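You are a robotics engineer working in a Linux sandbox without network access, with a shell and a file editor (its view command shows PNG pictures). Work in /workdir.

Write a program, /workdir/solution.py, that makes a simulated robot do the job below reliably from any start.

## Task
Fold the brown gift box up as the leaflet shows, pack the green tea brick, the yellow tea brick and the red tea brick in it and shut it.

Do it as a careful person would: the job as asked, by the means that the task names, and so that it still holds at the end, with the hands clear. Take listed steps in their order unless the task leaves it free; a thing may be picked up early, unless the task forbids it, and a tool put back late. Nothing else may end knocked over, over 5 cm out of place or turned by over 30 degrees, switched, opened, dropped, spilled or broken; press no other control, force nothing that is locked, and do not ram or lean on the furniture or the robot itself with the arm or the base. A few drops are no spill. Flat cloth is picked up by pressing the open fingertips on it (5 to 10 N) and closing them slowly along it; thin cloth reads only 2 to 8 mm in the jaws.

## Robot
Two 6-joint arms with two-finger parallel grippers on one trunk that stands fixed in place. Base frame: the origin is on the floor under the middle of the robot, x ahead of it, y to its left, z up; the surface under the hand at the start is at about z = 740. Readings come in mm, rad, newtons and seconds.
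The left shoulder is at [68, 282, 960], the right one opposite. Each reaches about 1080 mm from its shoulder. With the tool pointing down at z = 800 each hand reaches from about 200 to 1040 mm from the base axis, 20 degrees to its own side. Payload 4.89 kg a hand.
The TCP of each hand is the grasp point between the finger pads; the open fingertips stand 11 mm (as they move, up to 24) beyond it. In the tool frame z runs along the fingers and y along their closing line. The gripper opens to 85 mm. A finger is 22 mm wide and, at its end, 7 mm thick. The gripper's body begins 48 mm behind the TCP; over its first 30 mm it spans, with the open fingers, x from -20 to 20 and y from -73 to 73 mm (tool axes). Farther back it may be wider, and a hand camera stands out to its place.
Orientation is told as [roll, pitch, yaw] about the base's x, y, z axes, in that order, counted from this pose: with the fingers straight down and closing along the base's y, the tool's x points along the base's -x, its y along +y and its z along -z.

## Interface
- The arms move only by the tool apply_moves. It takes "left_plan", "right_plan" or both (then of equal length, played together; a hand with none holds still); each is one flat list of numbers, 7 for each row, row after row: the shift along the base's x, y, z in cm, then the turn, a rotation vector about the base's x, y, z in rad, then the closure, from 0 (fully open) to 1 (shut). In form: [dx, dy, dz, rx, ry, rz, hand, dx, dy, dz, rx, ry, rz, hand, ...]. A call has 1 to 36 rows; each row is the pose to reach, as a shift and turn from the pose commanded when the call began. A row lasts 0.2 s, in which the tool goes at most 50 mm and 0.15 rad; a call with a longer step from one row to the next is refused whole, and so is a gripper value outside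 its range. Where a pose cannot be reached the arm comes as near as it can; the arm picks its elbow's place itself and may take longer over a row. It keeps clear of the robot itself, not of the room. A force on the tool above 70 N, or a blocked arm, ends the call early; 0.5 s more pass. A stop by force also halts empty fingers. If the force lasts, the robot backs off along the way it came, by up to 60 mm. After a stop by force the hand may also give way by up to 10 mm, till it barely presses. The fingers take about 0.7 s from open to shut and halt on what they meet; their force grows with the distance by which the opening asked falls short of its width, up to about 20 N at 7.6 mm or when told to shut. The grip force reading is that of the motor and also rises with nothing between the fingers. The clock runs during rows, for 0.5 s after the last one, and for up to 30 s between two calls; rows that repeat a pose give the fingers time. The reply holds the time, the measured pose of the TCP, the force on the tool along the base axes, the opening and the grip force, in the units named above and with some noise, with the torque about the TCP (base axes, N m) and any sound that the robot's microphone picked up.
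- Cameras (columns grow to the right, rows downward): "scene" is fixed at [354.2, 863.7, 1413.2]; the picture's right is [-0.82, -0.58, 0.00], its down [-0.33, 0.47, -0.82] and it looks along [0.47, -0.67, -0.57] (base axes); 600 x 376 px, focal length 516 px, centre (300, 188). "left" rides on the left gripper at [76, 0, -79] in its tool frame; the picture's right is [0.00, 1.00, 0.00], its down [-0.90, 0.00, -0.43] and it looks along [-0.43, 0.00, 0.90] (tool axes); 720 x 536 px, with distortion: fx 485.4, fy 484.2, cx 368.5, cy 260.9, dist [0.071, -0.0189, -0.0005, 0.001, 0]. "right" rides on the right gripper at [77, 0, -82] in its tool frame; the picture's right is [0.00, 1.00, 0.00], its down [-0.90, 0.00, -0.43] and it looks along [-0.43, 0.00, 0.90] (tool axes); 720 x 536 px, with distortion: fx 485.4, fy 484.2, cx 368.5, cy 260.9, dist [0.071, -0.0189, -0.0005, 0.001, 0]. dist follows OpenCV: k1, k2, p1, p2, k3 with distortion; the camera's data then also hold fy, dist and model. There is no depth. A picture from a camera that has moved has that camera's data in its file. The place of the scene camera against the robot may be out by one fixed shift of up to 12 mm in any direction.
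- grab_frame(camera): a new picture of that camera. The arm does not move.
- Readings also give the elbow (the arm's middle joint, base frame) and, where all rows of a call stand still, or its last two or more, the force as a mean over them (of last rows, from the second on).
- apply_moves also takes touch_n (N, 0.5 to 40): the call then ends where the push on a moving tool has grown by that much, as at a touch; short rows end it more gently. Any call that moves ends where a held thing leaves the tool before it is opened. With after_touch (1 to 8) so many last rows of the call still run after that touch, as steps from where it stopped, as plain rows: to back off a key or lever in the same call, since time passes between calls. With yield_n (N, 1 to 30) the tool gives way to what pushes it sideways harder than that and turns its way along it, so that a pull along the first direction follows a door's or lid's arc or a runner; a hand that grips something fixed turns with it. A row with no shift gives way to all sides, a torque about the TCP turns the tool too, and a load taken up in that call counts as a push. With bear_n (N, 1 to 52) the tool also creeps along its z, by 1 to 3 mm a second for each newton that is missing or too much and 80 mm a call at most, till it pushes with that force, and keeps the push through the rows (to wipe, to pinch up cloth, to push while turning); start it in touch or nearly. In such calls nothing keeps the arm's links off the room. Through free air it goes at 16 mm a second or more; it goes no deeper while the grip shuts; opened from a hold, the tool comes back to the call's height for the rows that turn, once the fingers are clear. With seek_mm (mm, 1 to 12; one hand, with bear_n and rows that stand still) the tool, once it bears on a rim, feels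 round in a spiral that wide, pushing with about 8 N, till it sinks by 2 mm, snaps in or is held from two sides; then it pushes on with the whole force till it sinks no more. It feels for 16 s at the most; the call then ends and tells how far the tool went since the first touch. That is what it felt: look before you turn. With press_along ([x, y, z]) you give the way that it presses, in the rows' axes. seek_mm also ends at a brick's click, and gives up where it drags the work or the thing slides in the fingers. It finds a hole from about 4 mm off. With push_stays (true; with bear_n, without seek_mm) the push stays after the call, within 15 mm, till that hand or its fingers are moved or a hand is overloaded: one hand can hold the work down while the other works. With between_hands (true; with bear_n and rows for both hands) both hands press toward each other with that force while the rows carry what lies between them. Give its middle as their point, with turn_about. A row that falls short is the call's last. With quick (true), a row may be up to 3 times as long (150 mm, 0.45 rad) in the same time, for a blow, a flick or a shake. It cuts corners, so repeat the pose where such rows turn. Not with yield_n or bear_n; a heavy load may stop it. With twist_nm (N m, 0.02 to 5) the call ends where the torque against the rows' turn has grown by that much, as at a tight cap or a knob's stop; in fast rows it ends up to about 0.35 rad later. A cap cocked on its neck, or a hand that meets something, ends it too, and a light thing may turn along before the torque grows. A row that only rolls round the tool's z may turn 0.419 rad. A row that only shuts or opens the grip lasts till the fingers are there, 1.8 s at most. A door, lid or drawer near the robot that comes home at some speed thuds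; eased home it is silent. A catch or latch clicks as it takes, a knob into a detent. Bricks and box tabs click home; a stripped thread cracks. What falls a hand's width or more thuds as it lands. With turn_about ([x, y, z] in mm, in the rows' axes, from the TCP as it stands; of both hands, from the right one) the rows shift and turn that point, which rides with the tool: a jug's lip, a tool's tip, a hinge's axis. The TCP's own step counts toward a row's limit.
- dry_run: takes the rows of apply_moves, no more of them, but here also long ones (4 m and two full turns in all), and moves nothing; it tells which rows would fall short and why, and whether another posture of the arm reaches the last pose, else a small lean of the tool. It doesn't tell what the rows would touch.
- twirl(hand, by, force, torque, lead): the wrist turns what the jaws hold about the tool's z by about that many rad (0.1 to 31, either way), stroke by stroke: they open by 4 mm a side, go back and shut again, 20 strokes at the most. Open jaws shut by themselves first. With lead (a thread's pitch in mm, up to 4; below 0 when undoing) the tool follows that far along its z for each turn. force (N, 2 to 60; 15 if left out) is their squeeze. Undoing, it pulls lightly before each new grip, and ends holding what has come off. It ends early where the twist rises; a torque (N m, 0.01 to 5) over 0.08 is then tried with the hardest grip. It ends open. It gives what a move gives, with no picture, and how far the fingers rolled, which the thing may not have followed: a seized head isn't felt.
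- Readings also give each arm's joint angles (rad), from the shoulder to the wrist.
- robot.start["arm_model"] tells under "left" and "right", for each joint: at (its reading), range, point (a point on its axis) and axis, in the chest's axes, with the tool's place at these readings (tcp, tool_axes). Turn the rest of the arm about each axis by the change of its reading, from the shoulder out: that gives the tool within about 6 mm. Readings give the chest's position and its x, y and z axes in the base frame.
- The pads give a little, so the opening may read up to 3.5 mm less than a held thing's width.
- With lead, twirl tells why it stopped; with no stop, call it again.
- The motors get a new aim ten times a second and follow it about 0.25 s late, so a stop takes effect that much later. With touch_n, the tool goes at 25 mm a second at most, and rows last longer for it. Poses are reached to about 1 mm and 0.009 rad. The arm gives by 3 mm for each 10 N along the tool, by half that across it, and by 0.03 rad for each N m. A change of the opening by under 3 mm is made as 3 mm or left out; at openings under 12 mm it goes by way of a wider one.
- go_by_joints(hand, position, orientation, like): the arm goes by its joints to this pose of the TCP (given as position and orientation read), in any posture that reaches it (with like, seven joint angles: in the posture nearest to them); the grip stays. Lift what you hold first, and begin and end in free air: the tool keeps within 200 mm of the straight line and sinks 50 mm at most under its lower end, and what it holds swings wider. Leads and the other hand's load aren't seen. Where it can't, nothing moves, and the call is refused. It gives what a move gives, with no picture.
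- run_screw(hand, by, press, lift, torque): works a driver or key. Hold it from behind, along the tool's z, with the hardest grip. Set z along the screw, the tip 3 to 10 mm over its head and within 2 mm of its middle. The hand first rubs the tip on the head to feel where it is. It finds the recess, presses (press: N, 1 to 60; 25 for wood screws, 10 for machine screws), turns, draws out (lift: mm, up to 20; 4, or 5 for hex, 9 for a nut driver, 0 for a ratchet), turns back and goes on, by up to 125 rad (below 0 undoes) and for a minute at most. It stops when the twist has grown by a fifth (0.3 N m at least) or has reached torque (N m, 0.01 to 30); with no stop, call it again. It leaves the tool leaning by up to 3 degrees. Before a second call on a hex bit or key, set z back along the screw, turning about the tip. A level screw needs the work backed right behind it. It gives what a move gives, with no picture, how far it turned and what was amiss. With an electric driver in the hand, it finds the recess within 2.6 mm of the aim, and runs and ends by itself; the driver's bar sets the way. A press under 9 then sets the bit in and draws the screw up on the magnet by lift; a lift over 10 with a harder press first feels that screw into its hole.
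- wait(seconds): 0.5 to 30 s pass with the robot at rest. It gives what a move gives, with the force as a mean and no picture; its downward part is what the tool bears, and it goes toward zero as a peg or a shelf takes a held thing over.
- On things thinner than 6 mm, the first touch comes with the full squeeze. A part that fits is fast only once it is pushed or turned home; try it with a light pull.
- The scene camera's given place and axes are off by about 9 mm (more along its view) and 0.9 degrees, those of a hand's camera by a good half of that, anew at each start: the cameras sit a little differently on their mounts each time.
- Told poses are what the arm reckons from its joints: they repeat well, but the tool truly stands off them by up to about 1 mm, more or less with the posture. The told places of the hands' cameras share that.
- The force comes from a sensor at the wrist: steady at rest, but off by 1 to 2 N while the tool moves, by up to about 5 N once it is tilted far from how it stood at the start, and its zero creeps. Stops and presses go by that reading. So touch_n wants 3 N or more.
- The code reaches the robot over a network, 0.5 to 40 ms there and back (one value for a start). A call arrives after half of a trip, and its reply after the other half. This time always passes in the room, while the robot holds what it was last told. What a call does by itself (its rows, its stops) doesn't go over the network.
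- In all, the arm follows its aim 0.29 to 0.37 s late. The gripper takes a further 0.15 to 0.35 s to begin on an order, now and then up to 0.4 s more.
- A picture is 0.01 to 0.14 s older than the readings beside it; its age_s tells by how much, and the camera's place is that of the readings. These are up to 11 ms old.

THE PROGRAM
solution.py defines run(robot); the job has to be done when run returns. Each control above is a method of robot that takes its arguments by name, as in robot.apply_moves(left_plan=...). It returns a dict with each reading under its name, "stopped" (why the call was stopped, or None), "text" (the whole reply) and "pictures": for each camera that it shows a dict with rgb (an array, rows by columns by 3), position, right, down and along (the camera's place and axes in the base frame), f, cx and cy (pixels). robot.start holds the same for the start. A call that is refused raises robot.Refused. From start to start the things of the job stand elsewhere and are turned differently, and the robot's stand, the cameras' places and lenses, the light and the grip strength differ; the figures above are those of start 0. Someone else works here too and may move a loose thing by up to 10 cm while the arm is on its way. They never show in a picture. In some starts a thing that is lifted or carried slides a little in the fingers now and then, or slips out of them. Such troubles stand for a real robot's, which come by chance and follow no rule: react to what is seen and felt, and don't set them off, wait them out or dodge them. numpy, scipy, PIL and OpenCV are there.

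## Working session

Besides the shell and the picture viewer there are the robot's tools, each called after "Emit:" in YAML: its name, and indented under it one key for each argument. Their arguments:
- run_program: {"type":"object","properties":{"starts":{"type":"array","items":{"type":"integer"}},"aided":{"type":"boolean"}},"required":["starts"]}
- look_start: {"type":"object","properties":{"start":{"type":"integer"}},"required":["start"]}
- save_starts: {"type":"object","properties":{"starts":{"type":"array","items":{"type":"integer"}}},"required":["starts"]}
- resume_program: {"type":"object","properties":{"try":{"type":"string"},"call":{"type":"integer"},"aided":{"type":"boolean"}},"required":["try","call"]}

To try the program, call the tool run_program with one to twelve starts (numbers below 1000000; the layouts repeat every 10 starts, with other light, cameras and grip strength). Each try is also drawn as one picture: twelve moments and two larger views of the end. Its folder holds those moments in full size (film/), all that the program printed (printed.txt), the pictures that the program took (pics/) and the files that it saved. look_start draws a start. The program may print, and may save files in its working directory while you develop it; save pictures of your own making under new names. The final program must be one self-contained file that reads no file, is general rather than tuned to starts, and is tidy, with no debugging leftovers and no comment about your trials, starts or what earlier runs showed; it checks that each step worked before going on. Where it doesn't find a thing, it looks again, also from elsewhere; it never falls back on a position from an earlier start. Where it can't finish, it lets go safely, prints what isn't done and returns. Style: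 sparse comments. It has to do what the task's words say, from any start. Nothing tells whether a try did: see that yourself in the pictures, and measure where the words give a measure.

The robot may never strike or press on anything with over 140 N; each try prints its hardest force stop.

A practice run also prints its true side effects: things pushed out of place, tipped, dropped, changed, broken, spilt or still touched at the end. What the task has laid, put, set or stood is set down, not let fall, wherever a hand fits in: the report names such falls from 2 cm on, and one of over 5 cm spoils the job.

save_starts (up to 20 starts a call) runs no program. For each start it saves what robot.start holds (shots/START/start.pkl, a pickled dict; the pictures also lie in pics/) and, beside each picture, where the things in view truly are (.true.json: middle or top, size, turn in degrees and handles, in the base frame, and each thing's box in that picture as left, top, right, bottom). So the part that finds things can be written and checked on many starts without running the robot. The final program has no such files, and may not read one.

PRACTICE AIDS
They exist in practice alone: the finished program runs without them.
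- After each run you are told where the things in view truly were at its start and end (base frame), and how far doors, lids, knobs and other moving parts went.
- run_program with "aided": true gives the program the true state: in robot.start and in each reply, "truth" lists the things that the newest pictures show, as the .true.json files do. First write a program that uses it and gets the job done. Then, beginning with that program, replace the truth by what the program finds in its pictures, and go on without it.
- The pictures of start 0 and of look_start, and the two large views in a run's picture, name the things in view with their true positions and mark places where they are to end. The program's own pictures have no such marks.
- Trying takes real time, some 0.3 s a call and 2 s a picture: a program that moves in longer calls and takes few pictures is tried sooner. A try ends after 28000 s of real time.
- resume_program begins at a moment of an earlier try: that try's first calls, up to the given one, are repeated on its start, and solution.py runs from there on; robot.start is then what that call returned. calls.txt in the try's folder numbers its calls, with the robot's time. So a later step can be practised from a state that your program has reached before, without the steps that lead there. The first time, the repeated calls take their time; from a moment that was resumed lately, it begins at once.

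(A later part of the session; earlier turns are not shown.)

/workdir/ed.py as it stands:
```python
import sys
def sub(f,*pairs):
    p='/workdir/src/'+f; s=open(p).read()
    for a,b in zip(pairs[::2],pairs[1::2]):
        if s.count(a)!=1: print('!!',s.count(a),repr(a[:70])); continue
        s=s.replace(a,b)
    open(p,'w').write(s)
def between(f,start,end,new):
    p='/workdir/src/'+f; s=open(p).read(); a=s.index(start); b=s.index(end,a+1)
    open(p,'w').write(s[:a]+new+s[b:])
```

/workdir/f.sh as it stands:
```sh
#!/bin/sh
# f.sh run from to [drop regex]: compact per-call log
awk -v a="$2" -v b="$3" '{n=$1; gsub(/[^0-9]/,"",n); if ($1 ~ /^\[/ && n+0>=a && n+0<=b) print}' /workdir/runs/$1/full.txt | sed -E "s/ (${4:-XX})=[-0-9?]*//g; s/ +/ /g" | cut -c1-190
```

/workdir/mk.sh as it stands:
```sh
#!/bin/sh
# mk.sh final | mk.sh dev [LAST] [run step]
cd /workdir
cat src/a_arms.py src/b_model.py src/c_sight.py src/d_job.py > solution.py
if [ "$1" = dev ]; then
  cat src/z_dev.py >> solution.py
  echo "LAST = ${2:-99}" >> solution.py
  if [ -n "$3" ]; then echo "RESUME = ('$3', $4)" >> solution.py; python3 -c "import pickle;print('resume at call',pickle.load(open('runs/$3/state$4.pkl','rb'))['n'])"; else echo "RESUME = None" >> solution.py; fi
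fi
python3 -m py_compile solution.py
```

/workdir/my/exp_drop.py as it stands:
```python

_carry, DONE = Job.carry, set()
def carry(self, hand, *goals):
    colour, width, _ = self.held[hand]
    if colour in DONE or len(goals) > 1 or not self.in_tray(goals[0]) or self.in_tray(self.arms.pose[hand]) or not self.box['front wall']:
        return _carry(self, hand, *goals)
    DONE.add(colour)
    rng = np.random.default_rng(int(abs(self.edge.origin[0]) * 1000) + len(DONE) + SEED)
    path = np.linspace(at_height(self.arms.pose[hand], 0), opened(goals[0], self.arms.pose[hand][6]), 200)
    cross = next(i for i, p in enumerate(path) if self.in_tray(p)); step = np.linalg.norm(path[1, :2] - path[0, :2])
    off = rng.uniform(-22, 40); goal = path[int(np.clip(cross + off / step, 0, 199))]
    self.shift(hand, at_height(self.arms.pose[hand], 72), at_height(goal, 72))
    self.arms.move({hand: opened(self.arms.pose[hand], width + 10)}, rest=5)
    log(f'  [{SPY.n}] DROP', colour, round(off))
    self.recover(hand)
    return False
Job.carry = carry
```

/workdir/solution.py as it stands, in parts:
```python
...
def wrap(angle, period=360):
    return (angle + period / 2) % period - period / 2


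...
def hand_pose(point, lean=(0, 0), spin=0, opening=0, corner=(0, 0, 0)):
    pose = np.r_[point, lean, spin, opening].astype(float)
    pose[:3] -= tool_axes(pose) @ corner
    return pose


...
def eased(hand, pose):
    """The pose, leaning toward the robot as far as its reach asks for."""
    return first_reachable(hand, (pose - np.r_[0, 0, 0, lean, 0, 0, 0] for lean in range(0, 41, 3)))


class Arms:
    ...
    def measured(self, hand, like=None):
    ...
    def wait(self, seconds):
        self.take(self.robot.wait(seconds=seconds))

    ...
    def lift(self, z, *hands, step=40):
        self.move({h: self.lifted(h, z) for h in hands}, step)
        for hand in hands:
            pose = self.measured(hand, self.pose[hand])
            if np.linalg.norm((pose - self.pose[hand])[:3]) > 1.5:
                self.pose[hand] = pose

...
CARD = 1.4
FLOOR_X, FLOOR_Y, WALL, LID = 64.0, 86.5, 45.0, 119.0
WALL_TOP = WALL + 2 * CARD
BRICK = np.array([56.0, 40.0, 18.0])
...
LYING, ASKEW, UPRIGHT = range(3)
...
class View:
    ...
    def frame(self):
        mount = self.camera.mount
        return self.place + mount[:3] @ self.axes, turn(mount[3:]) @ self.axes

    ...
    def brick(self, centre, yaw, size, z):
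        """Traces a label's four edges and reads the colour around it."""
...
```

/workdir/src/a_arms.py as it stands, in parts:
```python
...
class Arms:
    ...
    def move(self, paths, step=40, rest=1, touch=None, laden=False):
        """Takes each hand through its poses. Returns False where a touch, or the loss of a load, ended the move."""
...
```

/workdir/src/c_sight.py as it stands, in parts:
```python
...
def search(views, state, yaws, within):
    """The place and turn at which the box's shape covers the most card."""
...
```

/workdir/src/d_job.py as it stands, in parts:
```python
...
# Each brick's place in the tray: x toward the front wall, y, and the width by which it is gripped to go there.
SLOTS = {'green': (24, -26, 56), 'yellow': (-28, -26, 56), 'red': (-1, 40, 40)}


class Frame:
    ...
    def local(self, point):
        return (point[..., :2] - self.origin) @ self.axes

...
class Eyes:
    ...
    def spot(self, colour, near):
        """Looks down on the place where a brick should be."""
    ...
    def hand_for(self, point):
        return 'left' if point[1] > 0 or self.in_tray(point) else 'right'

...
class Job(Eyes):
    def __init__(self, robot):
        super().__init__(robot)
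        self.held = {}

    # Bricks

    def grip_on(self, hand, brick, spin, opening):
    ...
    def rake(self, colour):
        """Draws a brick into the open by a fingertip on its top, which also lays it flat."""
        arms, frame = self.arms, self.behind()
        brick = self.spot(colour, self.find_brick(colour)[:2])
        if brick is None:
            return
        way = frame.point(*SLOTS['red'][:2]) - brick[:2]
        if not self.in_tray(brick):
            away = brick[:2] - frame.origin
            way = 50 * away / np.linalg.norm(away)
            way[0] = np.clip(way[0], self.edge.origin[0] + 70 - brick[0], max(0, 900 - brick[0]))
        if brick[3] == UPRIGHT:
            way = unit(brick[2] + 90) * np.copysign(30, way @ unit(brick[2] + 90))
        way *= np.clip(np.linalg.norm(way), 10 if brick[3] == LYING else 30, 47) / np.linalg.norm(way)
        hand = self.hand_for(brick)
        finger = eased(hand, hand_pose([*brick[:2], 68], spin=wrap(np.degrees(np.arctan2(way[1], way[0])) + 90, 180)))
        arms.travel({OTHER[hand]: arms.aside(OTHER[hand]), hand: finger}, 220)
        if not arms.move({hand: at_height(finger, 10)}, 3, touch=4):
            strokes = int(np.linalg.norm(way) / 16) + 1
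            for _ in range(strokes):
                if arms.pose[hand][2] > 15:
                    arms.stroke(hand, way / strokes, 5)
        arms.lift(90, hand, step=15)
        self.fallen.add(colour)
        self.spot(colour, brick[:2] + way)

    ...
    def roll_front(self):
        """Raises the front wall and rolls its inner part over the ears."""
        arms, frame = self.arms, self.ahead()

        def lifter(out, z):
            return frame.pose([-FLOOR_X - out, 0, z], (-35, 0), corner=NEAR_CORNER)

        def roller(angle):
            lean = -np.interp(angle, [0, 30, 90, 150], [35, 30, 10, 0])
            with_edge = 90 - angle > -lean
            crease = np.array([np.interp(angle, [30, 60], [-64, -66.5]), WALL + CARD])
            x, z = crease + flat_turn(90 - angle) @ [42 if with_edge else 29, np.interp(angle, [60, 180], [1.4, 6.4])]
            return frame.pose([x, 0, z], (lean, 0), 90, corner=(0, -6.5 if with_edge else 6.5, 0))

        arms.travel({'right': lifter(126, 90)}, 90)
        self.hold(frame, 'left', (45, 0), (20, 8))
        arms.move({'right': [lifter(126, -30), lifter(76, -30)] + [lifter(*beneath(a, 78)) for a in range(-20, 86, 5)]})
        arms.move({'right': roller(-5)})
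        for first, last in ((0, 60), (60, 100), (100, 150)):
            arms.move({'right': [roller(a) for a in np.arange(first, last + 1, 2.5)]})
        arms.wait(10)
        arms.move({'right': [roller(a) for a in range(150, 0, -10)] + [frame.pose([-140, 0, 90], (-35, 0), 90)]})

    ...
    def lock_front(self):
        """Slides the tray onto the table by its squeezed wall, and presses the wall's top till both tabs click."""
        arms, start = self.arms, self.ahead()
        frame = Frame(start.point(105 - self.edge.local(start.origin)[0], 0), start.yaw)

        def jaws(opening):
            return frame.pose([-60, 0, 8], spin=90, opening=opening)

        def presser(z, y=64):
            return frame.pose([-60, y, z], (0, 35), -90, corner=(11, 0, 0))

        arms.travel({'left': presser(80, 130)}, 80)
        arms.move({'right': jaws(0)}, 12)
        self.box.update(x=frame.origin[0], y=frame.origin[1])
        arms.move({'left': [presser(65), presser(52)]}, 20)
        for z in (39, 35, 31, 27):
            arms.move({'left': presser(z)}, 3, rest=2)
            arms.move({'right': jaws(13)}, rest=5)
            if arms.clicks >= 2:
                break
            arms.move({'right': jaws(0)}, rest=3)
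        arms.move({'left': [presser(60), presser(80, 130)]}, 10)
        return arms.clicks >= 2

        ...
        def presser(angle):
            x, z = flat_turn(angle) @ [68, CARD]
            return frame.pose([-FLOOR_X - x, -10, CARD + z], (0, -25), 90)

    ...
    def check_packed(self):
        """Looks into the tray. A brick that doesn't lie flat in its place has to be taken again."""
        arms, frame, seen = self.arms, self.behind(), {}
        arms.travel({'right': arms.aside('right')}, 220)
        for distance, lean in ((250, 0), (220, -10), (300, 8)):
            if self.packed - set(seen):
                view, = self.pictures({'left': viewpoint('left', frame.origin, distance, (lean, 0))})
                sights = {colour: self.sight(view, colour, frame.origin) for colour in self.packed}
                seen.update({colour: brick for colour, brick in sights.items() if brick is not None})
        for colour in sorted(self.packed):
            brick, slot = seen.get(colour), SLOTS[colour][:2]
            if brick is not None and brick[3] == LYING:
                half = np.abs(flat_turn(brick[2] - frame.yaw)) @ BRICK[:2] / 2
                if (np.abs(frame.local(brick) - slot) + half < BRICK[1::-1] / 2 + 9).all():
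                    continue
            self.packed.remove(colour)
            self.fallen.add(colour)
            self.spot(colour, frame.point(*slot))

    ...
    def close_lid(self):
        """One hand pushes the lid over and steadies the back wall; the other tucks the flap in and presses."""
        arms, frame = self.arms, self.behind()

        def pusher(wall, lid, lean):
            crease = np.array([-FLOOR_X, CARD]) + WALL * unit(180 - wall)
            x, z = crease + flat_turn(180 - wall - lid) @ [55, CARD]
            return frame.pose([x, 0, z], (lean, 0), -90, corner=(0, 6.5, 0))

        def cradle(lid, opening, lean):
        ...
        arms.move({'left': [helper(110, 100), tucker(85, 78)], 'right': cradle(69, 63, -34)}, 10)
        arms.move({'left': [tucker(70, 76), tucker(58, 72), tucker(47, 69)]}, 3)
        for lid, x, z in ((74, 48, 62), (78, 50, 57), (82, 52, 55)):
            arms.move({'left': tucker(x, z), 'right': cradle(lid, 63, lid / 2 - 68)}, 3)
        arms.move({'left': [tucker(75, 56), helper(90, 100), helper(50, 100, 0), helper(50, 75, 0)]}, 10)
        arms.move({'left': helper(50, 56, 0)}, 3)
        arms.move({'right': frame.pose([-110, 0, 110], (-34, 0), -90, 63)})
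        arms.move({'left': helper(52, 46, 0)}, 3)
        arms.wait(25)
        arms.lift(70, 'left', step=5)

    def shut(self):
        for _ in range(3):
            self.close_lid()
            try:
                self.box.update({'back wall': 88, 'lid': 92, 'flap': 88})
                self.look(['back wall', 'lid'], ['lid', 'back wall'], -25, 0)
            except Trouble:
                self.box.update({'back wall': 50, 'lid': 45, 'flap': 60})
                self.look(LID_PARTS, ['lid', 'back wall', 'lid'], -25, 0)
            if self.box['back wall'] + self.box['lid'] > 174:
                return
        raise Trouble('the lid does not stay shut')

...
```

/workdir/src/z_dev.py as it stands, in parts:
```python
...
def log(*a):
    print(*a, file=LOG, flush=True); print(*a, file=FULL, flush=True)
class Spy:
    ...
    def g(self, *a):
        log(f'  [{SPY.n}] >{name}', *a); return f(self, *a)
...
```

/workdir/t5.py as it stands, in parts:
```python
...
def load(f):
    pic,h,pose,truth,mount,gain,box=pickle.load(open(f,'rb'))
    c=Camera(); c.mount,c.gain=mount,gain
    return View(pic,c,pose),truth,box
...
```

```bash
cd /workdir; cat > t12.py <<'E'
import pickle,sys,glob,numpy as np,re
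for d in sorted(glob.glob('runs/04[0-7]_*')):
    try: H=pickle.load(open(d+'/hist.pkl','rb'))
    except Exception: continue
    L=open(d+'/log.txt').read()
    m=re.search(r'== 5 .* (\d+)',L)
    if not m: continue
    a=int(m.group(1))
    rows=[h for h in H if int(h[0])>a]
    o=[]
    k=next((i for i,h in enumerate(rows) if h[2].get('wall top',{}).get('now',0)>20),None)
    if k is None: continue
    for h in rows[k:k+3]:
        T=h[2]; g=lambda n:T[n]['now']
        o.append(f"FW{g('front wall'):.1f} WT{g('wall top'):.0f} IW{g('inner wall'):.0f} S{g('left side'):.1f}/{g('right side'):.1f} E{g('left front ear'):.0f}/{g('right front ear'):.0f}")
    print(d[5:],' | '.join(o))
E
python3 t12.py
```

```text
040_start11 FW92.1 WT39 IW13 S82.2/81.6 E105/103 | FW91.2 WT59 IW33 S83.9/83.9 E99/99 | FW88.2 WT98 IW44 S90.1/90.1 E90/90
040_start16 FW91.9 WT40 IW13 S81.2/82.5 E101/103 | FW91.2 WT57 IW34 S83.6/83.6 E98/98 | FW87.8 WT88 IW60 S89.3/89.3 E89/89
040_start20 FW91.8 WT40 IW13 S80.9/83.1 E100/105 | FW90.9 WT70 IW23 S86.0/86.0 E98/98 | FW89.9 WT99 IW50 S90.4/90.5 E90/90
040_start22 FW91.7 WT39 IW13 S81.9/83.0 E101/103 | FW90.1 WT80 IW12 S87.6/87.6 E97/97 | FW88.6 WT98 IW44 S90.3/90.3 E90/90
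040_start23 FW92.1 WT38 IW13 S81.8/81.5 E104/103 | FW90.3 WT74 IW19 S86.7/86.7 E98/97 | FW88.3 WT98 IW49 S90.2/90.2 E90/90
040_start24 FW92.0 WT39 IW13 S82.0/81.6 E104/103 | FW90.9 WT65 IW27 S85.2/85.2 E98/98 | FW88.9 WT98 IW48 S90.2/90.2 E90/90
040_start27 FW91.6 WT38 IW13 S82.0/82.4 E100/101 | FW90.2 WT81 IW12 S87.8/87.8 E97/97 | FW89.1 WT98 IW46 S90.4/90.4 E90/90
040_start28 FW91.7 WT40 IW13 S82.1/82.9 E101/102 | FW90.9 WT72 IW21 S86.3/86.3 E98/98 | FW89.6 WT98 IW48 S90.4/90.4 E90/90
043_start21 FW91.9 WT39 IW13 S81.0/82.3 E101/104 | FW90.9 WT67 IW24 S85.3/85.3 E98/98 | FW88.2 WT98 IW45 S90.1/90.2 E90/90
043_start25 FW91.4 WT40 IW13 S82.8/82.2 E100/99 | FW90.2 WT79 IW12 S87.3/87.3 E98/98 | FW88.1 WT98 IW42 S90.2/90.2 E90/90
043_start26 FW92.0 WT38 IW13 S81.9/81.2 E103/102 | FW91.3 WT54 IW37 S83.2/83.1 E99/98 | FW87.9 WT83 IW72 S88.5/88.4 E89/89
043_start29 FW92.2 WT40 IW13 S82.1/81.4 E105/104 | FW91.4 WT61 IW28 S84.3/84.3 E102/102 | FW87.8 WT90 IW56 S89.4/89.4 E90/90
043_start30 FW91.6 WT40 IW13 S82.6/82.1 E101/100 | FW89.9 WT80 IW12 S87.5/87.5 E97/97 | FW88.3 WT98 IW42 S90.2/90.2 E90/90
043_start33 FW91.9 WT39 IW13 S81.6/82.1 E102/103 | FW90.9 WT65 IW29 S85.1/85.1 E97/97 | FW88.9 WT98 IW48 S90.2/90.2 E90/90
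044_start21 FW92.4 WT40 IW13 S81.3/81.3 E105/105 | FW91.5 WT48 IW44 S82.4/82.4 E99/99 | FW88.1 WT54 IW96 S86.0/86.0 E89/89
044_start25 FW91.7 WT40 IW13 S82.3/82.0 E102/101 | FW90.9 WT69 IW24 S85.7/85.7 E98/98 | FW88.3 WT98 IW45 S90.2/90.2 E90/90
044_start26 FW92.1 WT37 IW13 S81.7/81.5 E104/103 | FW91.2 WT59 IW32 S83.9/83.9 E99/99 | FW88.3 WT98 IW51 S90.0/90.0 E90/90
044_start29 FW92.2 WT40 IW13 S81.8/81.5 E105/104 | FW91.2 WT56 IW37 S83.6/83.6 E98/98 | FW87.6 WT86 IW63 S89.0/89.0 E89/89
044_start30 FW91.7 WT40 IW13 S82.9/82.0 E102/101 | FW90.1 WT80 IW12 S87.5/87.5 E97/97 | FW88.2 WT98 IW43 S90.2/90.2 E90/90
044_start33 FW92.2 WT38 IW13 S81.2/82.0 E104/105 | FW91.1 WT59 IW34 S84.1/84.1 E98/98 | FW88.3 WT98 IW48 S90.1/90.1 E90/90
046_start31 FW91.8 WT40 IW13 S80.9/82.3 E100/103 | FW91.3 WT53 IW38 S83.1/83.1 E98/99 | FW87.7 WT81 IW69 S88.3/88.3 E89/89
046_start32 FW91.3 WT41 IW13 S82.4/83.5 E98/100 | FW89.8 WT82 IW11 S88.0/88.0 E95/96 | FW89.6 WT98 IW47 S90.5/90.5 E90/90
046_start34 FW92.0 WT38 IW13 S82.0/81.7 E103/103 | FW91.0 WT64 IW27 S84.8/84.8 E98/98 | FW88.1 WT98 IW43 S90.1/90.1 E90/90
046_start35 FW91.9 WT39 IW13 S81.8/82.6 E102/104 | FW90.9 WT67 IW25 S85.5/85.5 E98/98 | FW89.6 WT98 IW48 S90.4/90.4 E90/90
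046_start37 FW91.6 WT41 IW13 S82.9/82.5 E101/100 | FW90.2 WT80 IW12 S87.7/87.7 E97/97 | FW89.0 WT98 IW44 S90.3/90.3 E90/90
046_start38 FW91.8 WT38 IW13 S82.1/82.4 E102/102 | FW90.8 WT75 IW16 S86.8/86.8 E98/98 | FW88.4 WT98 IW44 S90.2/90.2 E90/90
046_start39 FW91.6 WT41 IW13 S82.9/82.5 E102/101 | FW90.9 WT77 IW14 S87.2/87.2 E98/98 | FW89.3 WT98 IW44 S90.4/90.4 E90/90
046_start40 FW91.7 WT40 IW13 S82.3/82.2 E101/101 | FW90.9 WT68 IW24 S85.6/85.6 E98/98 | FW89.2 WT98 IW43 S90.3/90.3 E90/90
046_start43 FW92.1 WT39 IW13 S80.6/81.7 E102/104 | FW91.3 WT58 IW33 S83.8/83.8 E100/100 | FW87.8 WT89 IW58 S89.4/89.4 E89/89
047_start21 FW92.1 WT41 IW13 S81.9/81.5 E104/104 | FW91.3 WT52 IW41 S83.0/82.9 E98/98 | FW88.0 WT61 IW92 S86.6/86.6 E89/89
047_start22 FW91.8 WT39 IW13 S81.7/82.5 E101/103 | FW90.4 WT79 IW13 S87.5/87.5 E97/97 | FW88.9 WT98 IW46 S90.3/90.3 E90/90
047_start24 FW92.0 WT38 IW13 S81.7/81.9 E103/104 | FW91.0 WT64 IW28 S85.0/85.0 E98/98 | FW89.1 WT98 IW49 S90.3/90.3 E90/90
047_start26 FW92.3 WT39 IW13 S81.2/80.9 E104/104 | FW91.7 WT51 IW40 S82.6/82.6 E101/101 | FW87.9 WT72 IW83 S87.5/87.5 E89/89
047_start27 FW91.4 WT39 IW13 S83.0/82.2 E100/98 | FW90.0 WT81 IW12 S87.8/87.8 E97/97 | FW88.5 WT98 IW49 S90.3/90.3 E90/90
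047_start28 FW91.6 WT39 IW13 S82.4/82.6 E101/101 | FW90.8 WT79 IW14 S87.6/87.6 E98/98 | FW89.8 WT98 IW47 S90.5/90.5 E90/90
047_start29 FW92.1 WT39 IW13 S82.2/81.3 E105/103 | FW90.1 WT74 IW20 S86.7/86.7 E97/97 | FW88.4 WT98 IW44 S90.2/90.2 E90/90
047_start36 FW92.3 WT38 IW13 S81.2/81.1 E104/104 | FW91.4 WT48 IW43 S82.2/82.2 E98/98 | FW88.2 WT50 IW98 S85.7/85.7 E89/89
```

```bash
cd /workdir; cp -r src my/src_047; python3 - <<'E'
from ed import *
sub('d_job.py',"np.interp(angle, [30, 60], [-64, -66.5])","np.interp(angle, [30, 60, 80, 95, 115], [-64, -66.5, -72, -72, -66.5])",
"((0, 60), (60, 100), (100, 150))","((0, 60), (60, 70), (70, 80), (80, 90), (90, 100), (100, 115), (115, 150))")
E
sh mk.sh dev 6 047_start36 5
```

```text
resume at call 162
```

Emit:
resume_program:
  try: "047_start36"
  call: 162
  aided: true

```text
start 36: the program ran to its end; ended at 525 s after 31 calls; force stops 0; side effects: none; picture: runs/049_start36/film.png
truly, at the start (base frame, mm): brown gift box middle [846.0, 55.0, 741.0], turned 59.0 degrees; tea brick middle [735.0, -181.0, 749.0], turned -124.0 degrees; brown gift box inside top [845.0, 56.0, 743.0], turned 59.0 degrees; tea brick middle [932.0, -279.0, 749.0], turned 35.0 degrees; tea brick middle [912.0, 314.0, 749.0], turned 12.0 degrees; brown gift box right lid wing middle [752.0, 229.0, 741.0], turned to 0.0 degrees (shut 90.0, open 0.0); brown gift box lid flap middle [637.0, 183.0, 741.0], turned to -0.0 degrees (shut 90.0, open 0.0); brown gift box lid middle [703.0, 143.0, 741.0], turned to -0.0 degrees (shut 90.0, open 0.0); brown gift box right back ear middle [829.0, 193.0, 741.0], turned to 0.0 degrees (shut 90.0, open 0.0); brown gift box back wall middle [772.0, 101.0, 741.0], turned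 to -0.0 degrees (shut 90.0, open 0.0); brown gift box right side middle [903.0, 149.0, 741.0], turned to -0.0 degrees (shut 90.0, open 0.0); brown gift box left lid wing middle [649.0, 60.0, 741.0], turned to 0.0 degrees (shut 90.0, open 0.0); brown gift box left side middle [789.0, -38.0, 741.0], turned to 0.0 degrees (shut 90.0, open 0.0); brown gift box left back ear middle [716.0, 7.0, 741.0], turned to 0.0 degrees (shut 90.0, open 0.0); brown gift box left front ear middle [865.0, -84.0, 741.0], turned to -0.0 degrees (shut 90.0, open 0.0); brown gift box right front ear middle [979.0, 102.0, 741.0], turned to -0.0 degrees (shut 90.0, open 0.0)
truly, at the end (base frame, mm): brown gift box middle [781.0, 1.0, 742.0], turned -89.0 degrees; tea brick middle [805.0, -372.0, 749.0], turned -123.0 degrees; brown gift box inside top [782.0, 1.0, 743.0], turned -89.0 degrees; tea brick middle [932.0, -279.0, 749.0], turned 35.0 degrees; tea brick middle [905.0, 369.0, 749.0], turned 11.0 degrees; brown gift box left side middle [780.0, 87.0, 764.0], turned to 90.0 degrees (shut 90.0, open 0.0); brown gift box right side middle [782.0, -86.0, 764.0], turned to 90.0 degrees (shut 90.0, open 0.0); brown gift box left back ear middle [842.0, 62.0, 764.0], turned to 88.1 degrees (shut 90.0, open 0.0); brown gift box right back ear middle [842.0, -60.0, 764.0], turned to 89.5 degrees (shut 90.0, open 0.0); brown gift box wall top middle [720.0, 0.0, 787.0], turned to 84.0 degrees (shut 90.0, open 0.0); brown gift box right front ear middle [720.0, -58.0, 764.0], turned to 89.6 degrees (shut 90.0, open 0.0); brown gift box left front ear middle [719.0, 58.0, 764.0], turned to 89.6 degrees (shut 90.0, open 0.0); brown gift box inner wall middle [723.0, 0.0, 765.0], turned to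 95.1 degrees (shut 90.0, open 0.0); brown gift box front wall middle [716.0, 0.0, 764.0], turned to 89.4 degrees (shut 90.0, open 0.0); brown gift box back wall middle [867.0, 2.0, 742.0], turned to -0.0 degrees (shut 90.0, open 0.0); brown gift box left lid wing middle [951.0, 101.0, 742.0], turned to 0.1 degrees (shut 90.0, open 0.0)
truly, parts that move: brown gift box right lid wing turns from 90 (shut) to 0 (open) degrees: 0 at the start, 0 to 0.1 on the way, 0.1 at the end; brown gift box lid flap turns from 90 (shut) to 0 (open) degrees: -0 at the start, -0 to -0 on the way, 0 at the end; brown gift box lid turns from 90 (shut) to 0 (open) degrees: -0 at the start, -0 to -0 on the way, 0 at the end; brown gift box right back ear turns from 90 (shut) to 0 (open) degrees: 0 at the start, -37.2 to 150.7 on the way, 89.5 at the end; brown gift box back wall turns from 90 (shut) to 0 (open) degrees: -0 at the start, -0.2 to -0 on the way, -0 at the end; brown gift box right side turns from 90 (shut) to 0 (open) degrees: -0 at the start, -0 to 148.6 on the way, 90 at the end; brown gift box left lid wing turns from 90 (shut) to 0 (open) degrees: 0 at the start, 0 to 0.1 on the way, 0.1 at the end; brown gift box left side turns from 90 (shut) to 0 (open) degrees: 0 at the start, 0 to 149.1 on the way, 90 at the end
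```

```bash
cd /workdir; sh f.sh 049_start36 166 193 'LBE|RBE|RS|RFE'
```

```text
[166] l:[46 0 4] F[-2.9 0.7 17.1] r:[-82 -1 73] F[-2.1 -2.4 1.7] box[0 0] 0 FW=80 IW=6 LFE=88 LS=82 WT=6
[167] l:[46 0 4] F[-2.3 0.2 16.6] r:[-75 0 85] F[-2.1 -1.2 3.8] box[1 0] 0 FW=82 IW=4 LFE=88 LS=82 WT=5
[168] l:[46 0 4] F[-1.4 0.2 16.6] r:[-37 0 69] F[-2.6 -1.5 5.7] box[1 0] 0 FW=92 IW=13 LFE=105 LS=81 WT=38
[169] l:[46 0 4] F[-1.6 0.5 16.6] r:[-37 0 63] F[-0.8 -1.1 6.6] box[1 0] 0 FW=92 IW=12 LFE=99 LS=81 WT=48
[170] l:[46 0 4] F[-1.4 0.1 16.7] r:[-37 0 59] F[0.5 0.7 8.3] box[1 0] 0 FW=92 IW=14 LFE=99 LS=82 WT=54
[171] l:[46 0 4] F[-1.5 0.3 16.5] r:[-36 0 54] F[ 0.6 -1.1 8. ] box[1 0] 0 FW=91 IW=13 LFE=99 LS=85 WT=68
[172] l:[46 0 4] F[-1.5 0.2 16.6] r:[-35 0 49] F[-0.1 -0.9 7.4] box[1 0] 0 FW=91 IW=11 LFE=98 LS=87 WT=79
[173] l:[46 0 4] F[-0.9 0.5 16.3] r:[-32 0 42] F[-3.1 -1. 9.1] box[1 0] 0 FW=91 IW=14 LFE=98 LS=91 WT=91
[174] l:[46 0 4] F[-1.5 0.1 16.5] r:[-38 0 31] F[ 6.1 0.7 12.7] box[1 0] 0 FW=90 IW=46 LFE=91 LS=91 WT=99
[175] l:[46 0 4] F[-3.1 0. 17. ] r:[-39 0 28] F[4.4 0.7 8.7] box[0 0] 0 FW=88 IW=52 LFE=90 LS=91 WT=98
[176] l:[46 -1 4] F[-2.9 0.2 17.4] r:[-140 0 90] F[-0.8 -2.3 1.9] box[0 0] 0 FW=52 IW=28 LFE=87 LS=90 WT=58
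[177] l:[46 -1 4] F[-3.3 -0.4 16.8] r:[-78 -1 42] F[-0.9 -1.9 3.2] w70.0 box[0 0] 0 FW=53 IW=29 LFE=87 LS=89 WT=61
[178] l:[47 -1 4] F[-0.1 -0.3 16.3] r:[-51 -1 7] F[2. 0.1 1.6] w28.8 box[2 0] 0 FW=88 IW=58 LFE=90 LS=90 WT=97
[179] l:[46 -1 4] F[-1.1 -0.3 16.6] r:[-53 -1 7] F[4.9 0.2 1.3] w24.4 box[1 0] 0 FW=89 IW=64 LFE=90 LS=90 WT=95
[180] l:[46 -1 4] F[-0.6 -0.4 16. ] r:[-55 -1 7] F[-2.9 -0.5 3.2] w18.0 box[1 0] 0 FW=89 IW=90 LFE=90 LS=90 WT=78
[181] l:[47 -1 4] F[ 1. -0.4 15.6] r:[-59 -1 8] F[-4.8 -0.6 4.2] w9.2 box[2 0] 0 FW=90 IW=109 LFE=90 LS=90 WT=71
[182] l:[47 -1 4] F[ 0.2 -0.3 16.1] r:[-59 -1 8] F[3.7 0.2 0. ] w9.2 box[2 0] 0 FW=90 IW=109 LFE=90 LS=90 WT=71
[183] l:[ 15 121 86] F[ 0.1 0.1 -0.4] box[1 0] 0 FW=90 IW=109 LFE=90 LS=90 WT=72
[184] r:[15 0 8] F[-0.9 -0.8 0. ] w9.2 box[76 0] 0 FW=90 IW=108 LFE=90 LS=90 WT=72
[185] l:[-60 55 58] F[-0.3 0.1 0.1] box[1 0] 0 FW=90 IW=108 LFE=90 LS=90 WT=72
[186] l:[-60 55 55] F[-5.6 0.3 21. ] box[1 0] 0 FW=90 IW=105 LFE=90 LS=90 WT=75
 [187] TEXT ['heard: click, click']
[187] l:[-59 55 54] F[-2.1 -0.3 19. ] r:[-61 0 9] F[-0.5 -0.3 -0.4] w13.2 box[1 0] 0 FW=91 IW=95 LFE=90 LS=90 WT=84
[188] l:[-60 121 86] F[-0.4 -0.2 -0.3] box[1 0] 0 FW=89 IW=95 LFE=90 LS=90 WT=84
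[189] r:[-60 0 8] F[-0.7 -0.3 0.3] w26.4 box[1 0] 0 FW=89 IW=95 LFE=90 LS=90 WT=84
[190] r:[-60 -1 90] F[-0.7 -0.3 0. ] w26.4 box[1 0] 0 FW=89 IW=95 LFE=90 LS=90 WT=84
[191] l:[ 12 114 282] F[-0.2 0.3 -0.6] r:[ 10 -114 282] F[-1.9 1.5 -0.8] box[1 0] 0 FW=89 IW=95 LFE=90 LS=90 WT=84
 [193] fit q1.00 [779.9 0.3 0.5] err[-1.1 -0.7 -0.5] FW=90
 [193] fit q1.00 [780. 0.3 0.5] err[-1. -0.7 -0.5] FW=89
 [193] fit q1.00 [780. 0.3 0.5] err[-1. -0.7 -0.5] FW=89 | FW=89 IW=95 LFE=90 LS=90 WT=84
```

```bash
cd /workdir; python3 - <<'E'
from ed import *
sub('d_job.py',"np.interp(angle, [30, 60, 80, 95, 115], [-64, -66.5, -72, -72, -66.5])","np.interp(angle, [30, 60, 85, 105, 125], [-64, -66.5, -72, -73, -66.5])",
"((0, 60), (60, 70), (70, 80), (80, 90), (90, 100), (100, 115), (115, 150))","((0, 60), (60, 100), (100, 150))",
"""            if arms.clicks >= 2:
                break
""","""            if arms.clicks >= 2:
                arms.move({'left': presser(z - 4)}, 3, rest=4)
                arms.move({'left': presser(z - 8)}, 3, rest=4)
                break
""")
E
sh mk.sh dev 7 047_start21 5
```

```text
resume at call 128
```

Emit:
resume_program:
  try: "047_start21"
  call: 128
  aided: true

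```text
start 21: the program ran to its end; ended at 495 s after 41 calls; force stops 0; side effects: none; picture: runs/050_start21/film.png
truly, at the start (base frame, mm): brown gift box middle [766.0, -71.0, 741.0], turned -62.0 degrees; tea brick middle [890.0, -291.0, 749.0], turned 43.0 degrees; brown gift box inside top [768.0, -70.0, 743.0], turned -62.0 degrees; tea brick middle [1066.0, -199.0, 749.0], turned -117.0 degrees; tea brick middle [855.0, 220.0, 749.0], turned 92.0 degrees; brown gift box inner wall middle [644.0, -135.0, 741.0], turned to -0.0 degrees (shut 90.0, open 0.0); brown gift box right front ear middle [739.0, -209.0, 741.0], turned to -0.0 degrees (shut 90.0, open 0.0); brown gift box wall top middle [667.0, -124.0, 741.0], turned to -0.0 degrees (shut 90.0, open 0.0); brown gift box front wall middle [690.0, -111.0, 741.0], turned to -0.0 degrees (shut 90.0, open 0.0); brown gift box right side middle [817.0, -167.0, 741.0], turned to 0.0 degrees (shut 90.0, open 0.0); brown gift box left front ear middle [636.0, -16.0, 741.0], turned to -0.0 degrees (shut 90.0, open 0.0); brown gift box left side middle [715.0, 26.0, 741.0], turned to 0.0 degrees (shut 90.0, open 0.0); brown gift box left back ear middle [791.0, 66.0, 741.0], turned to 0.0 degrees (shut 90.0, open 0.0); brown gift box right back ear middle [893.0, -126.0, 741.0], turned to 0.0 degrees (shut 90.0, open 0.0); brown gift box back wall middle [843.0, -30.0, 741.0], turned to -0.0 degrees (shut 90.0, open 0.0)
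truly, at the end (base frame, mm): brown gift box middle [788.0, 15.0, 742.0], turned 90.0 degrees; tea brick middle [896.0, -370.0, 749.0], turned 43.0 degrees; brown gift box inside top [786.0, 15.0, 743.0], turned 90.0 degrees; tea brick middle [798.0, -371.0, 749.0], turned -117.0 degrees; tea brick middle [855.0, 370.0, 749.0], turned 92.0 degrees; brown gift box right back ear middle [727.0, 76.0, 764.0], turned to 88.6 degrees (shut 90.0, open 0.0); brown gift box left back ear middle [726.0, -46.0, 764.0], turned to 88.2 degrees (shut 90.0, open 0.0); brown gift box right side middle [788.0, 102.0, 764.0], turned to 89.9 degrees (shut 90.0, open 0.0); brown gift box left side middle [788.0, -71.0, 764.0], turned to 89.9 degrees (shut 90.0, open 0.0); brown gift box wall top middle [849.0, 15.0, 787.0], turned to 88.6 degrees (shut 90.0, open 0.0); brown gift box right lid wing middle [617.0, 114.0, 742.0], turned to 0.0 degrees (shut 90.0, open 0.0); brown gift box left lid wing middle [617.0, -84.0, 742.0], turned to 0.0 degrees (shut 90.0, open 0.0); brown gift box back wall middle [701.0, 15.0, 742.0], turned to -0.0 degrees (shut 90.0, open 0.0); brown gift box inner wall middle [845.0, 15.0, 765.0], turned to 90.5 degrees (shut 90.0, open 0.0); brown gift box front wall middle [852.0, 15.0, 764.0], turned to 89.4 degrees (shut 90.0, open 0.0); brown gift box lid middle [620.0, 15.0, 742.0], turned to 0.1 degrees (shut 90.0, open 0.0)
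truly, parts that move: brown gift box inner wall turns from 90 (shut) to 0 (open) degrees: -0 at the start, -0 to 108.8 on the way, 90.5 at the end; brown gift box right front ear turns from 90 (shut) to 0 (open) degrees: -0 at the start, -38.5 to 140.8 on the way, 89.6 at the end; brown gift box wall top turns from 90 (shut) to 0 (open) degrees: -0 at the start, -0 to 98.9 on the way, 88.6 at the end; brown gift box front wall turns from 90 (shut) to 0 (open) degrees: -0 at the start, -0.1 to 92.1 on the way, 89.4 at the end; brown gift box right side turns from 90 (shut) to 0 (open) degrees: 0 at the start, 0 to 148.9 on the way, 89.9 at the end; brown gift box left front ear turns from 90 (shut) to 0 (open) degrees: -0 at the start, -40.8 to 141.1 on the way, 89.6 at the end; brown gift box left side turns from 90 (shut) to 0 (open) degrees: 0 at the start, 0 to 149.5 on the way, 89.9 at the end; brown gift box left back ear turns from 90 (shut) to 0 (open) degrees: 0 at the start, -40.8 to 148.3 on the way, 88.2 at the end
```

```bash
cd /workdir; sh f.sh 050_start21 131 175 'LBE|RBE|RS|RFE'
```

```text
[131] l:[45 0 4] F[-5.8 3.1 17.9] box[-1 0] -1 LFE=83 LS=82
[132] l:[46 0 4] F[-3.5 2.3 17.4] r:[-82 0 73] F[ 1.6 1.1 -1.8] box[0 0] -1 FW=80 IW=5 LFE=88 LS=82 WT=6
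[133] l:[46 0 4] F[-3. 2.2 17.1] r:[-75 0 85] F[2.2 0.7 0.7] box[0 0] -1 FW=83 IW=4 LFE=88 LS=82 WT=5
[134] l:[46 0 4] F[-2.3 2. 17. ] r:[-37 0 69] F[0.1 0.6 2.6] box[0 0] -1 FW=92 IW=13 LFE=104 LS=82 WT=40
[135] l:[47 -1 4] F[-2.1 2.1 17.1] r:[-36 0 48] F[ 2.1 -0.7 5.6] box[0 0] -1 FW=88 IW=11 LFE=95 LS=88 WT=82
[136] l:[46 -1 4] F[-2.2 1.9 16.8] r:[-38 0 30] F[ 6.4 0.3 11.1] box[0 0] -1 FW=90 IW=43 LFE=90 LS=91 WT=99
[137] l:[46 -1 4] F[-3. 2. 17.1] r:[-39 0 29] F[ 4.3 0.4 10.2] box[0 0] -1 FW=90 IW=45 LFE=90 LS=91 WT=99
[138] l:[46 -1 4] F[-2.8 1.9 17.2] r:[-140 0 90] F[ 3.9 1.3 -1.8] box[0 0] -1 FW=52 IW=24 LFE=87 LS=90 WT=58
[139] l:[46 -1 4] F[-3. 1.8 17.2] r:[-79 0 42] F[ 4.7 0.9 -0.9] w70.4 box[0 0] -1 FW=52 IW=25 LFE=87 LS=90 WT=65
[140] l:[47 0 4] F[-0.6 1.6 16.5] r:[-51 0 8] F[ 1.9 -0.5 2.8] w28.5 box[2 0] 0 FW=90 IW=55 LFE=90 LS=90 WT=98
[141] l:[47 0 4] F[-1. 1.7 16.5] r:[-53 -1 7] F[4.2 0.6 1.9] w25.0 box[2 0] 0 FW=89 IW=62 LFE=90 LS=90 WT=96
[142] l:[47 0 4] F[-0.7 1.5 16.4] r:[-55 0 7] F[0.8 1.4 2.6] w20.5 box[1 0] 0 FW=89 IW=82 LFE=90 LS=90 WT=83
[143] l:[47 0 4] F[-0.6 1.8 16.6] r:[-57 0 7] F[ 1.7 -2.1 -0.4] w16.3 box[1 0] 0 FW=89 IW=95 LFE=90 LS=90 WT=75
[144] l:[47 0 4] F[-1.1 1.7 16.4] r:[-60 0 8] F[ 1.6 0.7 -1.7] w9.3 box[1 0] -1 FW=90 IW=109 LFE=90 LS=90 WT=71
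[145] l:[ 15 121 87] F[-0.7 0.1 -0.5] box[1 0] -1 FW=90 IW=109 LFE=90 LS=90 WT=72
[146] r:[15 0 8] F[-0. -0.1 -1.2] w9.3 box[77 -1] -1 FW=90 IW=109 LFE=90 LS=90 WT=72
[147] l:[-60 55 58] F[-0.3 1. 0.2] box[ 2 -1] -1 FW=90 IW=108 LFE=90 LS=90 WT=72
[148] l:[-59 55 55] F[-4. 0.1 22. ] box[ 2 -1] -1 FW=90 IW=108 LFE=90 LS=90 WT=72
 [149] TEXT ['heard: click, click']
[149] l:[-59 55 54] F[-1. -0.4 19.1] r:[-60 0 8] F[ 0.4 0.1 -0.4] w13.1 box[ 2 -1] -1 FW=90 IW=95 LFE=90 LS=90 WT=84
[150] l:[-58 55 54] F[-4.4 -0.4 25.8] box[ 2 -1] -1 FW=91 IW=93 LFE=90 LS=90 WT=86
[151] l:[-58 55 54] F[-3.5 1. 34.3] box[ 2 -1] -1 FW=91 IW=89 LFE=90 LS=90 WT=90
[152] l:[-60 121 86] F[-0.8 0.4 -0.6] box[ 1 -1] -1 FW=89 IW=89 LFE=90 LS=90 WT=90
[153] r:[-60 0 9] F[ 0.2 0.2 -0.4] w26.2 box[ 1 -1] -1 FW=89 IW=89 LFE=90 LS=90 WT=90
[154] r:[-60 0 90] F[ 0.3 -0.1 -1.1] w26.2 box[ 1 -1] -1 FW=89 IW=89 LFE=90 LS=90 WT=90
[155] l:[ 12 115 282] F[-0.8 0.6 -0.6] r:[ 10 -114 283] F[ 1. 0.4 -0.5] box[ 1 -1] -1 FW=89 IW=89 LFE=90 LS=90 WT=90
 [157] fit q1.00 [730.8 0.3 0.4] err[-0.2 0.3 0.4] FW=90
 [157] fit q1.00 [732.1 0.3 0.4] err[1.1 0.3 0.4] FW=87
 [157] fit q1.00 [732.1 0.3 0.4] err[1.1 0.3 0.4] FW=87 | FW=89 IW=89 LFE=90 LS=90 WT=90
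[158] r:[-133 -400 260] F[ 0.6 0.4 -0.3] box[0 0] -0 FW=89 IW=89 LFE=90 LS=90 WT=90
[159] l:[-61 0 56] F[-0.4 0.1 0.3] w31.4 box[0 0] -0 FW=89 IW=89 LFE=90 LS=90 WT=90
[160] l:[-61 0 14] F[-1. 0.6 0. ] w31.4 box[0 0] -0 FW=89 IW=89 LFE=90 LS=90 WT=90
[161] l:[-61 0 14] F[-1.1 0.6 0.5] w9.6 box[-1 0] -0 FW=90 IW=91 LFE=90 LS=90 WT=90
[162] l:[ 98 117 19] F[-0.9 1. -0.6] w9.6 box[58 71] -131 FW=90 IW=91 LFE=90 LS=90 WT=90
[163] l:[118 14 20] F[-1.1 0.7 -0.6] w9.6 box[57 13] 180 FW=90 IW=91 LFE=90 LS=90 WT=90
[164] l:[118 14 14] F[-0.6 0.2 0.4] w9.6 box[57 14] 180 FW=90 IW=91 LFE=90 LS=90 WT=90
[165] l:[61 0 14] F[-0.5 -0.1 0.2] w26.2 box[0 0] -0 FW=89 IW=90 LFE=90 LS=90 WT=89
[166] l:[61 0 70] F[-0.8 0.6 -1.4] w26.2 box[0 0] -0 FW=89 IW=90 LFE=90 LS=90 WT=89
[167] l:[-69 114 282] F[-0.1 0.5 -0.5] r:[ -69 -114 282] F[ 0.9 -0.5 0. ] box[0 0] -0 FW=89? IW=90 LFE=90 LS=90 WT=89
 [169] fit q1.00 [ 789.2 15.2 -179.9] err[1.2 0.2 0.1] BW=-1
 [169] fit q1.00 [ 789.2 15.2 -179.9] err[1.2 0.2 0.1] BW=-1 | FW=89? IW=90 LFE=90 LS=90 WT=89
```

```bash
cd /workdir; python3 - <<'E'
from ed import *
sub('d_job.py',
"""            crease = np.array([np.interp(angle, [30, 60, 85, 105, 125], [-64, -66.5, -72, -73, -66.5]), WALL + CARD])
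""","""            # Drawing the wall outward makes its upper crease give first, which presses the ears down.
            crease = np.array([np.interp(angle, [30, 60, 85, 105, 125], [-64, -66.5, -72, -73, -66.5]), WALL + CARD])
""",
"""                arms.move({'left': presser(z - 4)}, 3, rest=4)
                arms.move({'left': presser(z - 8)}, 3, rest=4)
""","""                arms.move({'left': presser(min(z, 32))}, 2, rest=6)
""",
"""                if (np.abs(frame.local(brick) - slot) + half < BRICK[1::-1] / 2 + 9).all():
                    continue
""","""                in_place = (np.abs(frame.local(brick) - slot) + half < BRICK[1::-1] / 2 + 9).all()
                if in_place and frame.local(brick)[0] + half[0] < FLAP_GAP:
                    continue
""",
"""SLOTS = {'green': (24, -26, 56), 'yellow': (-28, -26, 56), 'red': (-1, 40, 40)}
""","""SLOTS = {'green': (23, -26, 56), 'yellow': (-29, -26, 56), 'red': (-1, 40, 40)}
# From this x on the tray has to stay free for the lid's flap.
FLAP_GAP = 49
""",
"""        self.held = {}

""","""        self.held = {}
        self.raked = dict.fromkeys(SLOTS, 0)

""",
"""        way *= np.clip(np.linalg.norm(way), 10 if brick[3] == LYING else 30, 47) / np.linalg.norm(way)
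        hand = self.hand_for(brick)
        finger = eased(hand, hand_pose([*brick[:2], 68], spin=wrap(np.degrees(np.arctan2(way[1], way[0])) + 90, 180)))
""","""        length = np.clip(np.linalg.norm(way), 10 if brick[3] == LYING else 30, 47)
        way /= np.linalg.norm(way)
        # One that leans steeply only comes away by its upper edge.
        back = (0, 13, 7, 19)[self.raked[colour] % 4] * (brick[3] == ASKEW)
        self.raked[colour] += 1
        start, way, hand = brick[:2] - back * way, (length + back) * way, self.hand_for(brick)
        finger = eased(hand, hand_pose([*start, 68], spin=wrap(np.degrees(np.arctan2(way[1], way[0])) + 90, 180)))
""",
"self.spot(colour, brick[:2] + way)","self.spot(colour, start + way)",
'''"""One hand pushes the lid over and steadies the back wall; the other tucks the flap in and presses."""''',
'''"""One hand pushes the lid over, the other tucks the flap in and presses. Returns whether it went down."""''',
"""        arms.wait(25)
        arms.lift(70, 'left', step=5)
""","""        arms.wait(25)
        home = arms.measured('left')[2] < WALL_TOP + 5
        arms.lift(70, 'left', step=5)
        return home
""",
"            self.close_lid()\n","            home = self.close_lid()\n",
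"if self.box['back wall'] + self.box['lid'] > 174:","if home and self.box['back wall'] + self.box['lid'] > 174:")
E
grep -h -B1 "l:\[5[0-9] -*[0-9] 70\]" runs/04[0-7]*/full.txt | head -0; for d in runs/04[0-7]*; do tail -12 $d/full.txt | grep -E "^\[" | tail -3 | head -1 | cut -c1-60; done | grep -E "l:\[ *[45][0-9] " | awk '{print}' | head -40
sh mk.sh dev 12 047_start21 11; cat my/exp_drop.py >> solution.py; echo "SEED = 1" >> solution.py
```

```text
[313] l:[52  0 48] F[-1.1  2.2  7.5] box[3 0] -0  BW=87? FW=
[297] l:[52  0 48] F[ 1.  -0.3  4.9] box[ 0 -1] -0  BW=87? F
[326] l:[52  0 49] F[-0.   0.1  6.3] box[3 0] 0  BW=87? FW=8
[288] l:[52  0 49] F[-2.2  1.4  6.7] box[ 4 -2] -0  BW=87? F
[319] l:[51  0 49] F[-0.5 -0.7  4.5] box[3 0] -0  BW=87? FW=
[404] l:[52 -1 49] F[-1.5  1.3  5.3] box[ 3 -2] -1  BW=87 FW
[397] l:[52  0 48] F[-1.3  0.3  4.8] box[ 3 -1] -0  BW=87? F
[465] l:[52  0 49] F[-1.7  1.9  6.2] box[ 3 -1] 0  BW=87? FW
[348] l:[52  1 48] F[-1.7 -0.   5. ] box[1 0] 0  BW=87? FW=8
[305] l:[51  0 48] F[-1.5  0.9  6. ] r:[-110    0  109] F[ 3
[339] l:[52  0 49] F[-0.7  0.4  5.1] box[0 0] -0  BW=87? FW=
[297] l:[52  0 49] F[-1.7 -0.5  4.9] box[ 4 -1] -0  BW=87 FW
[297] l:[51  0 49] F[-1.   2.4  4.9] box[ 3 -1] 0  BW=87? FW
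[286] l:[51  0 48] F[-0.1  1.2  4.2] box[3 0] -0  BW=87? FW=
[303] l:[52  0 48] F[-1.4  0.4  5.7] box[ 3 -1] -0  BW=87? F
[286] l:[52  0 48] F[-0.5  1.5  4.3] box[3 0] -0  BW=87? FW=
[374] l:[51  0 49] F[0.9 0.2 7.3] box[3 0] 0  BW=87? FW=89 I
[392] l:[52  0 49] F[-1.4  0.9  5.2] box[ 3 -2] -0  BW=87? F
[419] l:[50  0 59] F[-1.3  5.8 27.3] box[ 3 -2] -0  BW=87? F
[402] l:[52 -1 48] F[-0.4  0.2  7.4] box[2 0] -0  BW=87? FW=
[359] l:[51  0 48] F[-0.6  0.6  4.3] box[3 0] -0  BW=87? FW=
resume at call 220
```

Emit:
resume_program:
  try: "047_start21"
  call: 220
  aided: true

```text
start 21: the program ran to its end; ended at 1311 s after 310 calls; force stops 0; side effects: none; picture: runs/051_start21/film.png
truly, at the start (base frame, mm): brown gift box middle [766.0, -71.0, 741.0], turned -62.0 degrees; tea brick middle [890.0, -291.0, 749.0], turned 43.0 degrees; brown gift box inside top [768.0, -70.0, 743.0], turned -62.0 degrees; tea brick middle [1066.0, -199.0, 749.0], turned -117.0 degrees; tea brick middle [855.0, 220.0, 749.0], turned 92.0 degrees; brown gift box inner wall middle [644.0, -135.0, 741.0], turned to -0.0 degrees (shut 90.0, open 0.0); brown gift box right front ear middle [739.0, -209.0, 741.0], turned to -0.0 degrees (shut 90.0, open 0.0); brown gift box wall top middle [667.0, -124.0, 741.0], turned to -0.0 degrees (shut 90.0, open 0.0); brown gift box front wall middle [690.0, -111.0, 741.0], turned to -0.0 degrees (shut 90.0, open 0.0); brown gift box right side middle [817.0, -167.0, 741.0], turned to 0.0 degrees (shut 90.0, open 0.0); brown gift box left front ear middle [636.0, -16.0, 741.0], turned to -0.0 degrees (shut 90.0, open 0.0); brown gift box left side middle [715.0, 26.0, 741.0], turned to 0.0 degrees (shut 90.0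, open 0.0); brown gift box left back ear middle [791.0, 66.0, 741.0], turned to 0.0 degrees (shut 90.0, open 0.0); brown gift box right back ear middle [893.0, -126.0, 741.0], turned to 0.0 degrees (shut 90.0, open 0.0); brown gift box back wall middle [843.0, -30.0, 741.0], turned to -0.0 degrees (shut 90.0, open 0.0)
truly, at the end (base frame, mm): brown gift box middle [732.0, -5.0, 741.0], turned 180.0 degrees; tea brick middle [758.0, 18.0, 752.0], turned 0.0 degrees; brown gift box inside top [732.0, -7.0, 743.0], turned 180.0 degrees; tea brick middle [759.0, -35.0, 752.0], turned 180.0 degrees; tea brick middle [688.0, -6.0, 752.0], turned -180.0 degrees; brown gift box wall top middle [732.0, 56.0, 787.0], turned to 75.5 degrees (shut 90.0, open 0.0); brown gift box inner wall middle [732.0, 52.0, 766.0], turned to 103.3 degrees (shut 90.0, open 0.0); brown gift box front wall middle [732.0, 59.0, 764.0], turned to 89.6 degrees (shut 90.0, open 0.0); brown gift box left side middle [819.0, -6.0, 764.0], turned to 88.5 degrees (shut 90.0, open 0.0); brown gift box left back ear middle [793.0, -67.0, 765.0], turned to 88.2 degrees (shut 90.0, open 0.0); brown gift box left lid wing middle [813.0, -136.0, 827.0], turned to 87.6 degrees (shut 90.0, open 0.0); brown gift box lid middle [731.0, -145.0, 813.0], turned to 0.3 degrees (shut 90.0, open 0.0); brown gift box back wall middle [731.0, -86.0, 757.0], turned to 43.2 degrees (shut 90.0, open 0.0); brown gift box right back ear middle [670.0, -66.0, 764.0], turned to 88.7 degrees (shut 90.0, open 0.0); brown gift box right side middle [645.0, -5.0, 764.0], turned to 88.7 degrees (shut 90.0, open 0.0); brown gift box right lid wing middle [648.0, -135.0, 827.0], turned to 88.9 degrees (shut 90.0, open 0.0)
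truly, parts that move: brown gift box inner wall turns from 90 (shut) to 0 (open) degrees: -0 at the start, -0 to 119.9 on the way, 103.3 at the end; brown gift box right front ear turns from 90 (shut) to 0 (open) degrees: -0 at the start, -0 to 103.5 on the way, 89.6 at the end; brown gift box wall top turns from 90 (shut) to 0 (open) degrees: -0 at the start, -0 to 79.6 on the way, 75.5 at the end; brown gift box front wall turns from 90 (shut) to 0 (open) degrees: -0 at the start, -0.1 to 92.1 on the way, 89.6 at the end; brown gift box right side turns from 90 (shut) to 0 (open) degrees: 0 at the start, 0 to 88.8 on the way, 88.7 at the end; brown gift box left front ear turns from 90 (shut) to 0 (open) degrees: -0 at the start, -0 to 104.3 on the way, 89.6 at the end; brown gift box left side turns from 90 (shut) to 0 (open) degrees: 0 at the start, 0 to 88.8 on the way, 88.5 at the end; brown gift box left back ear turns from 90 (shut) to 0 (open) degrees: 0 at the start, 0 to 90 on the way, 88.2 at the end
```

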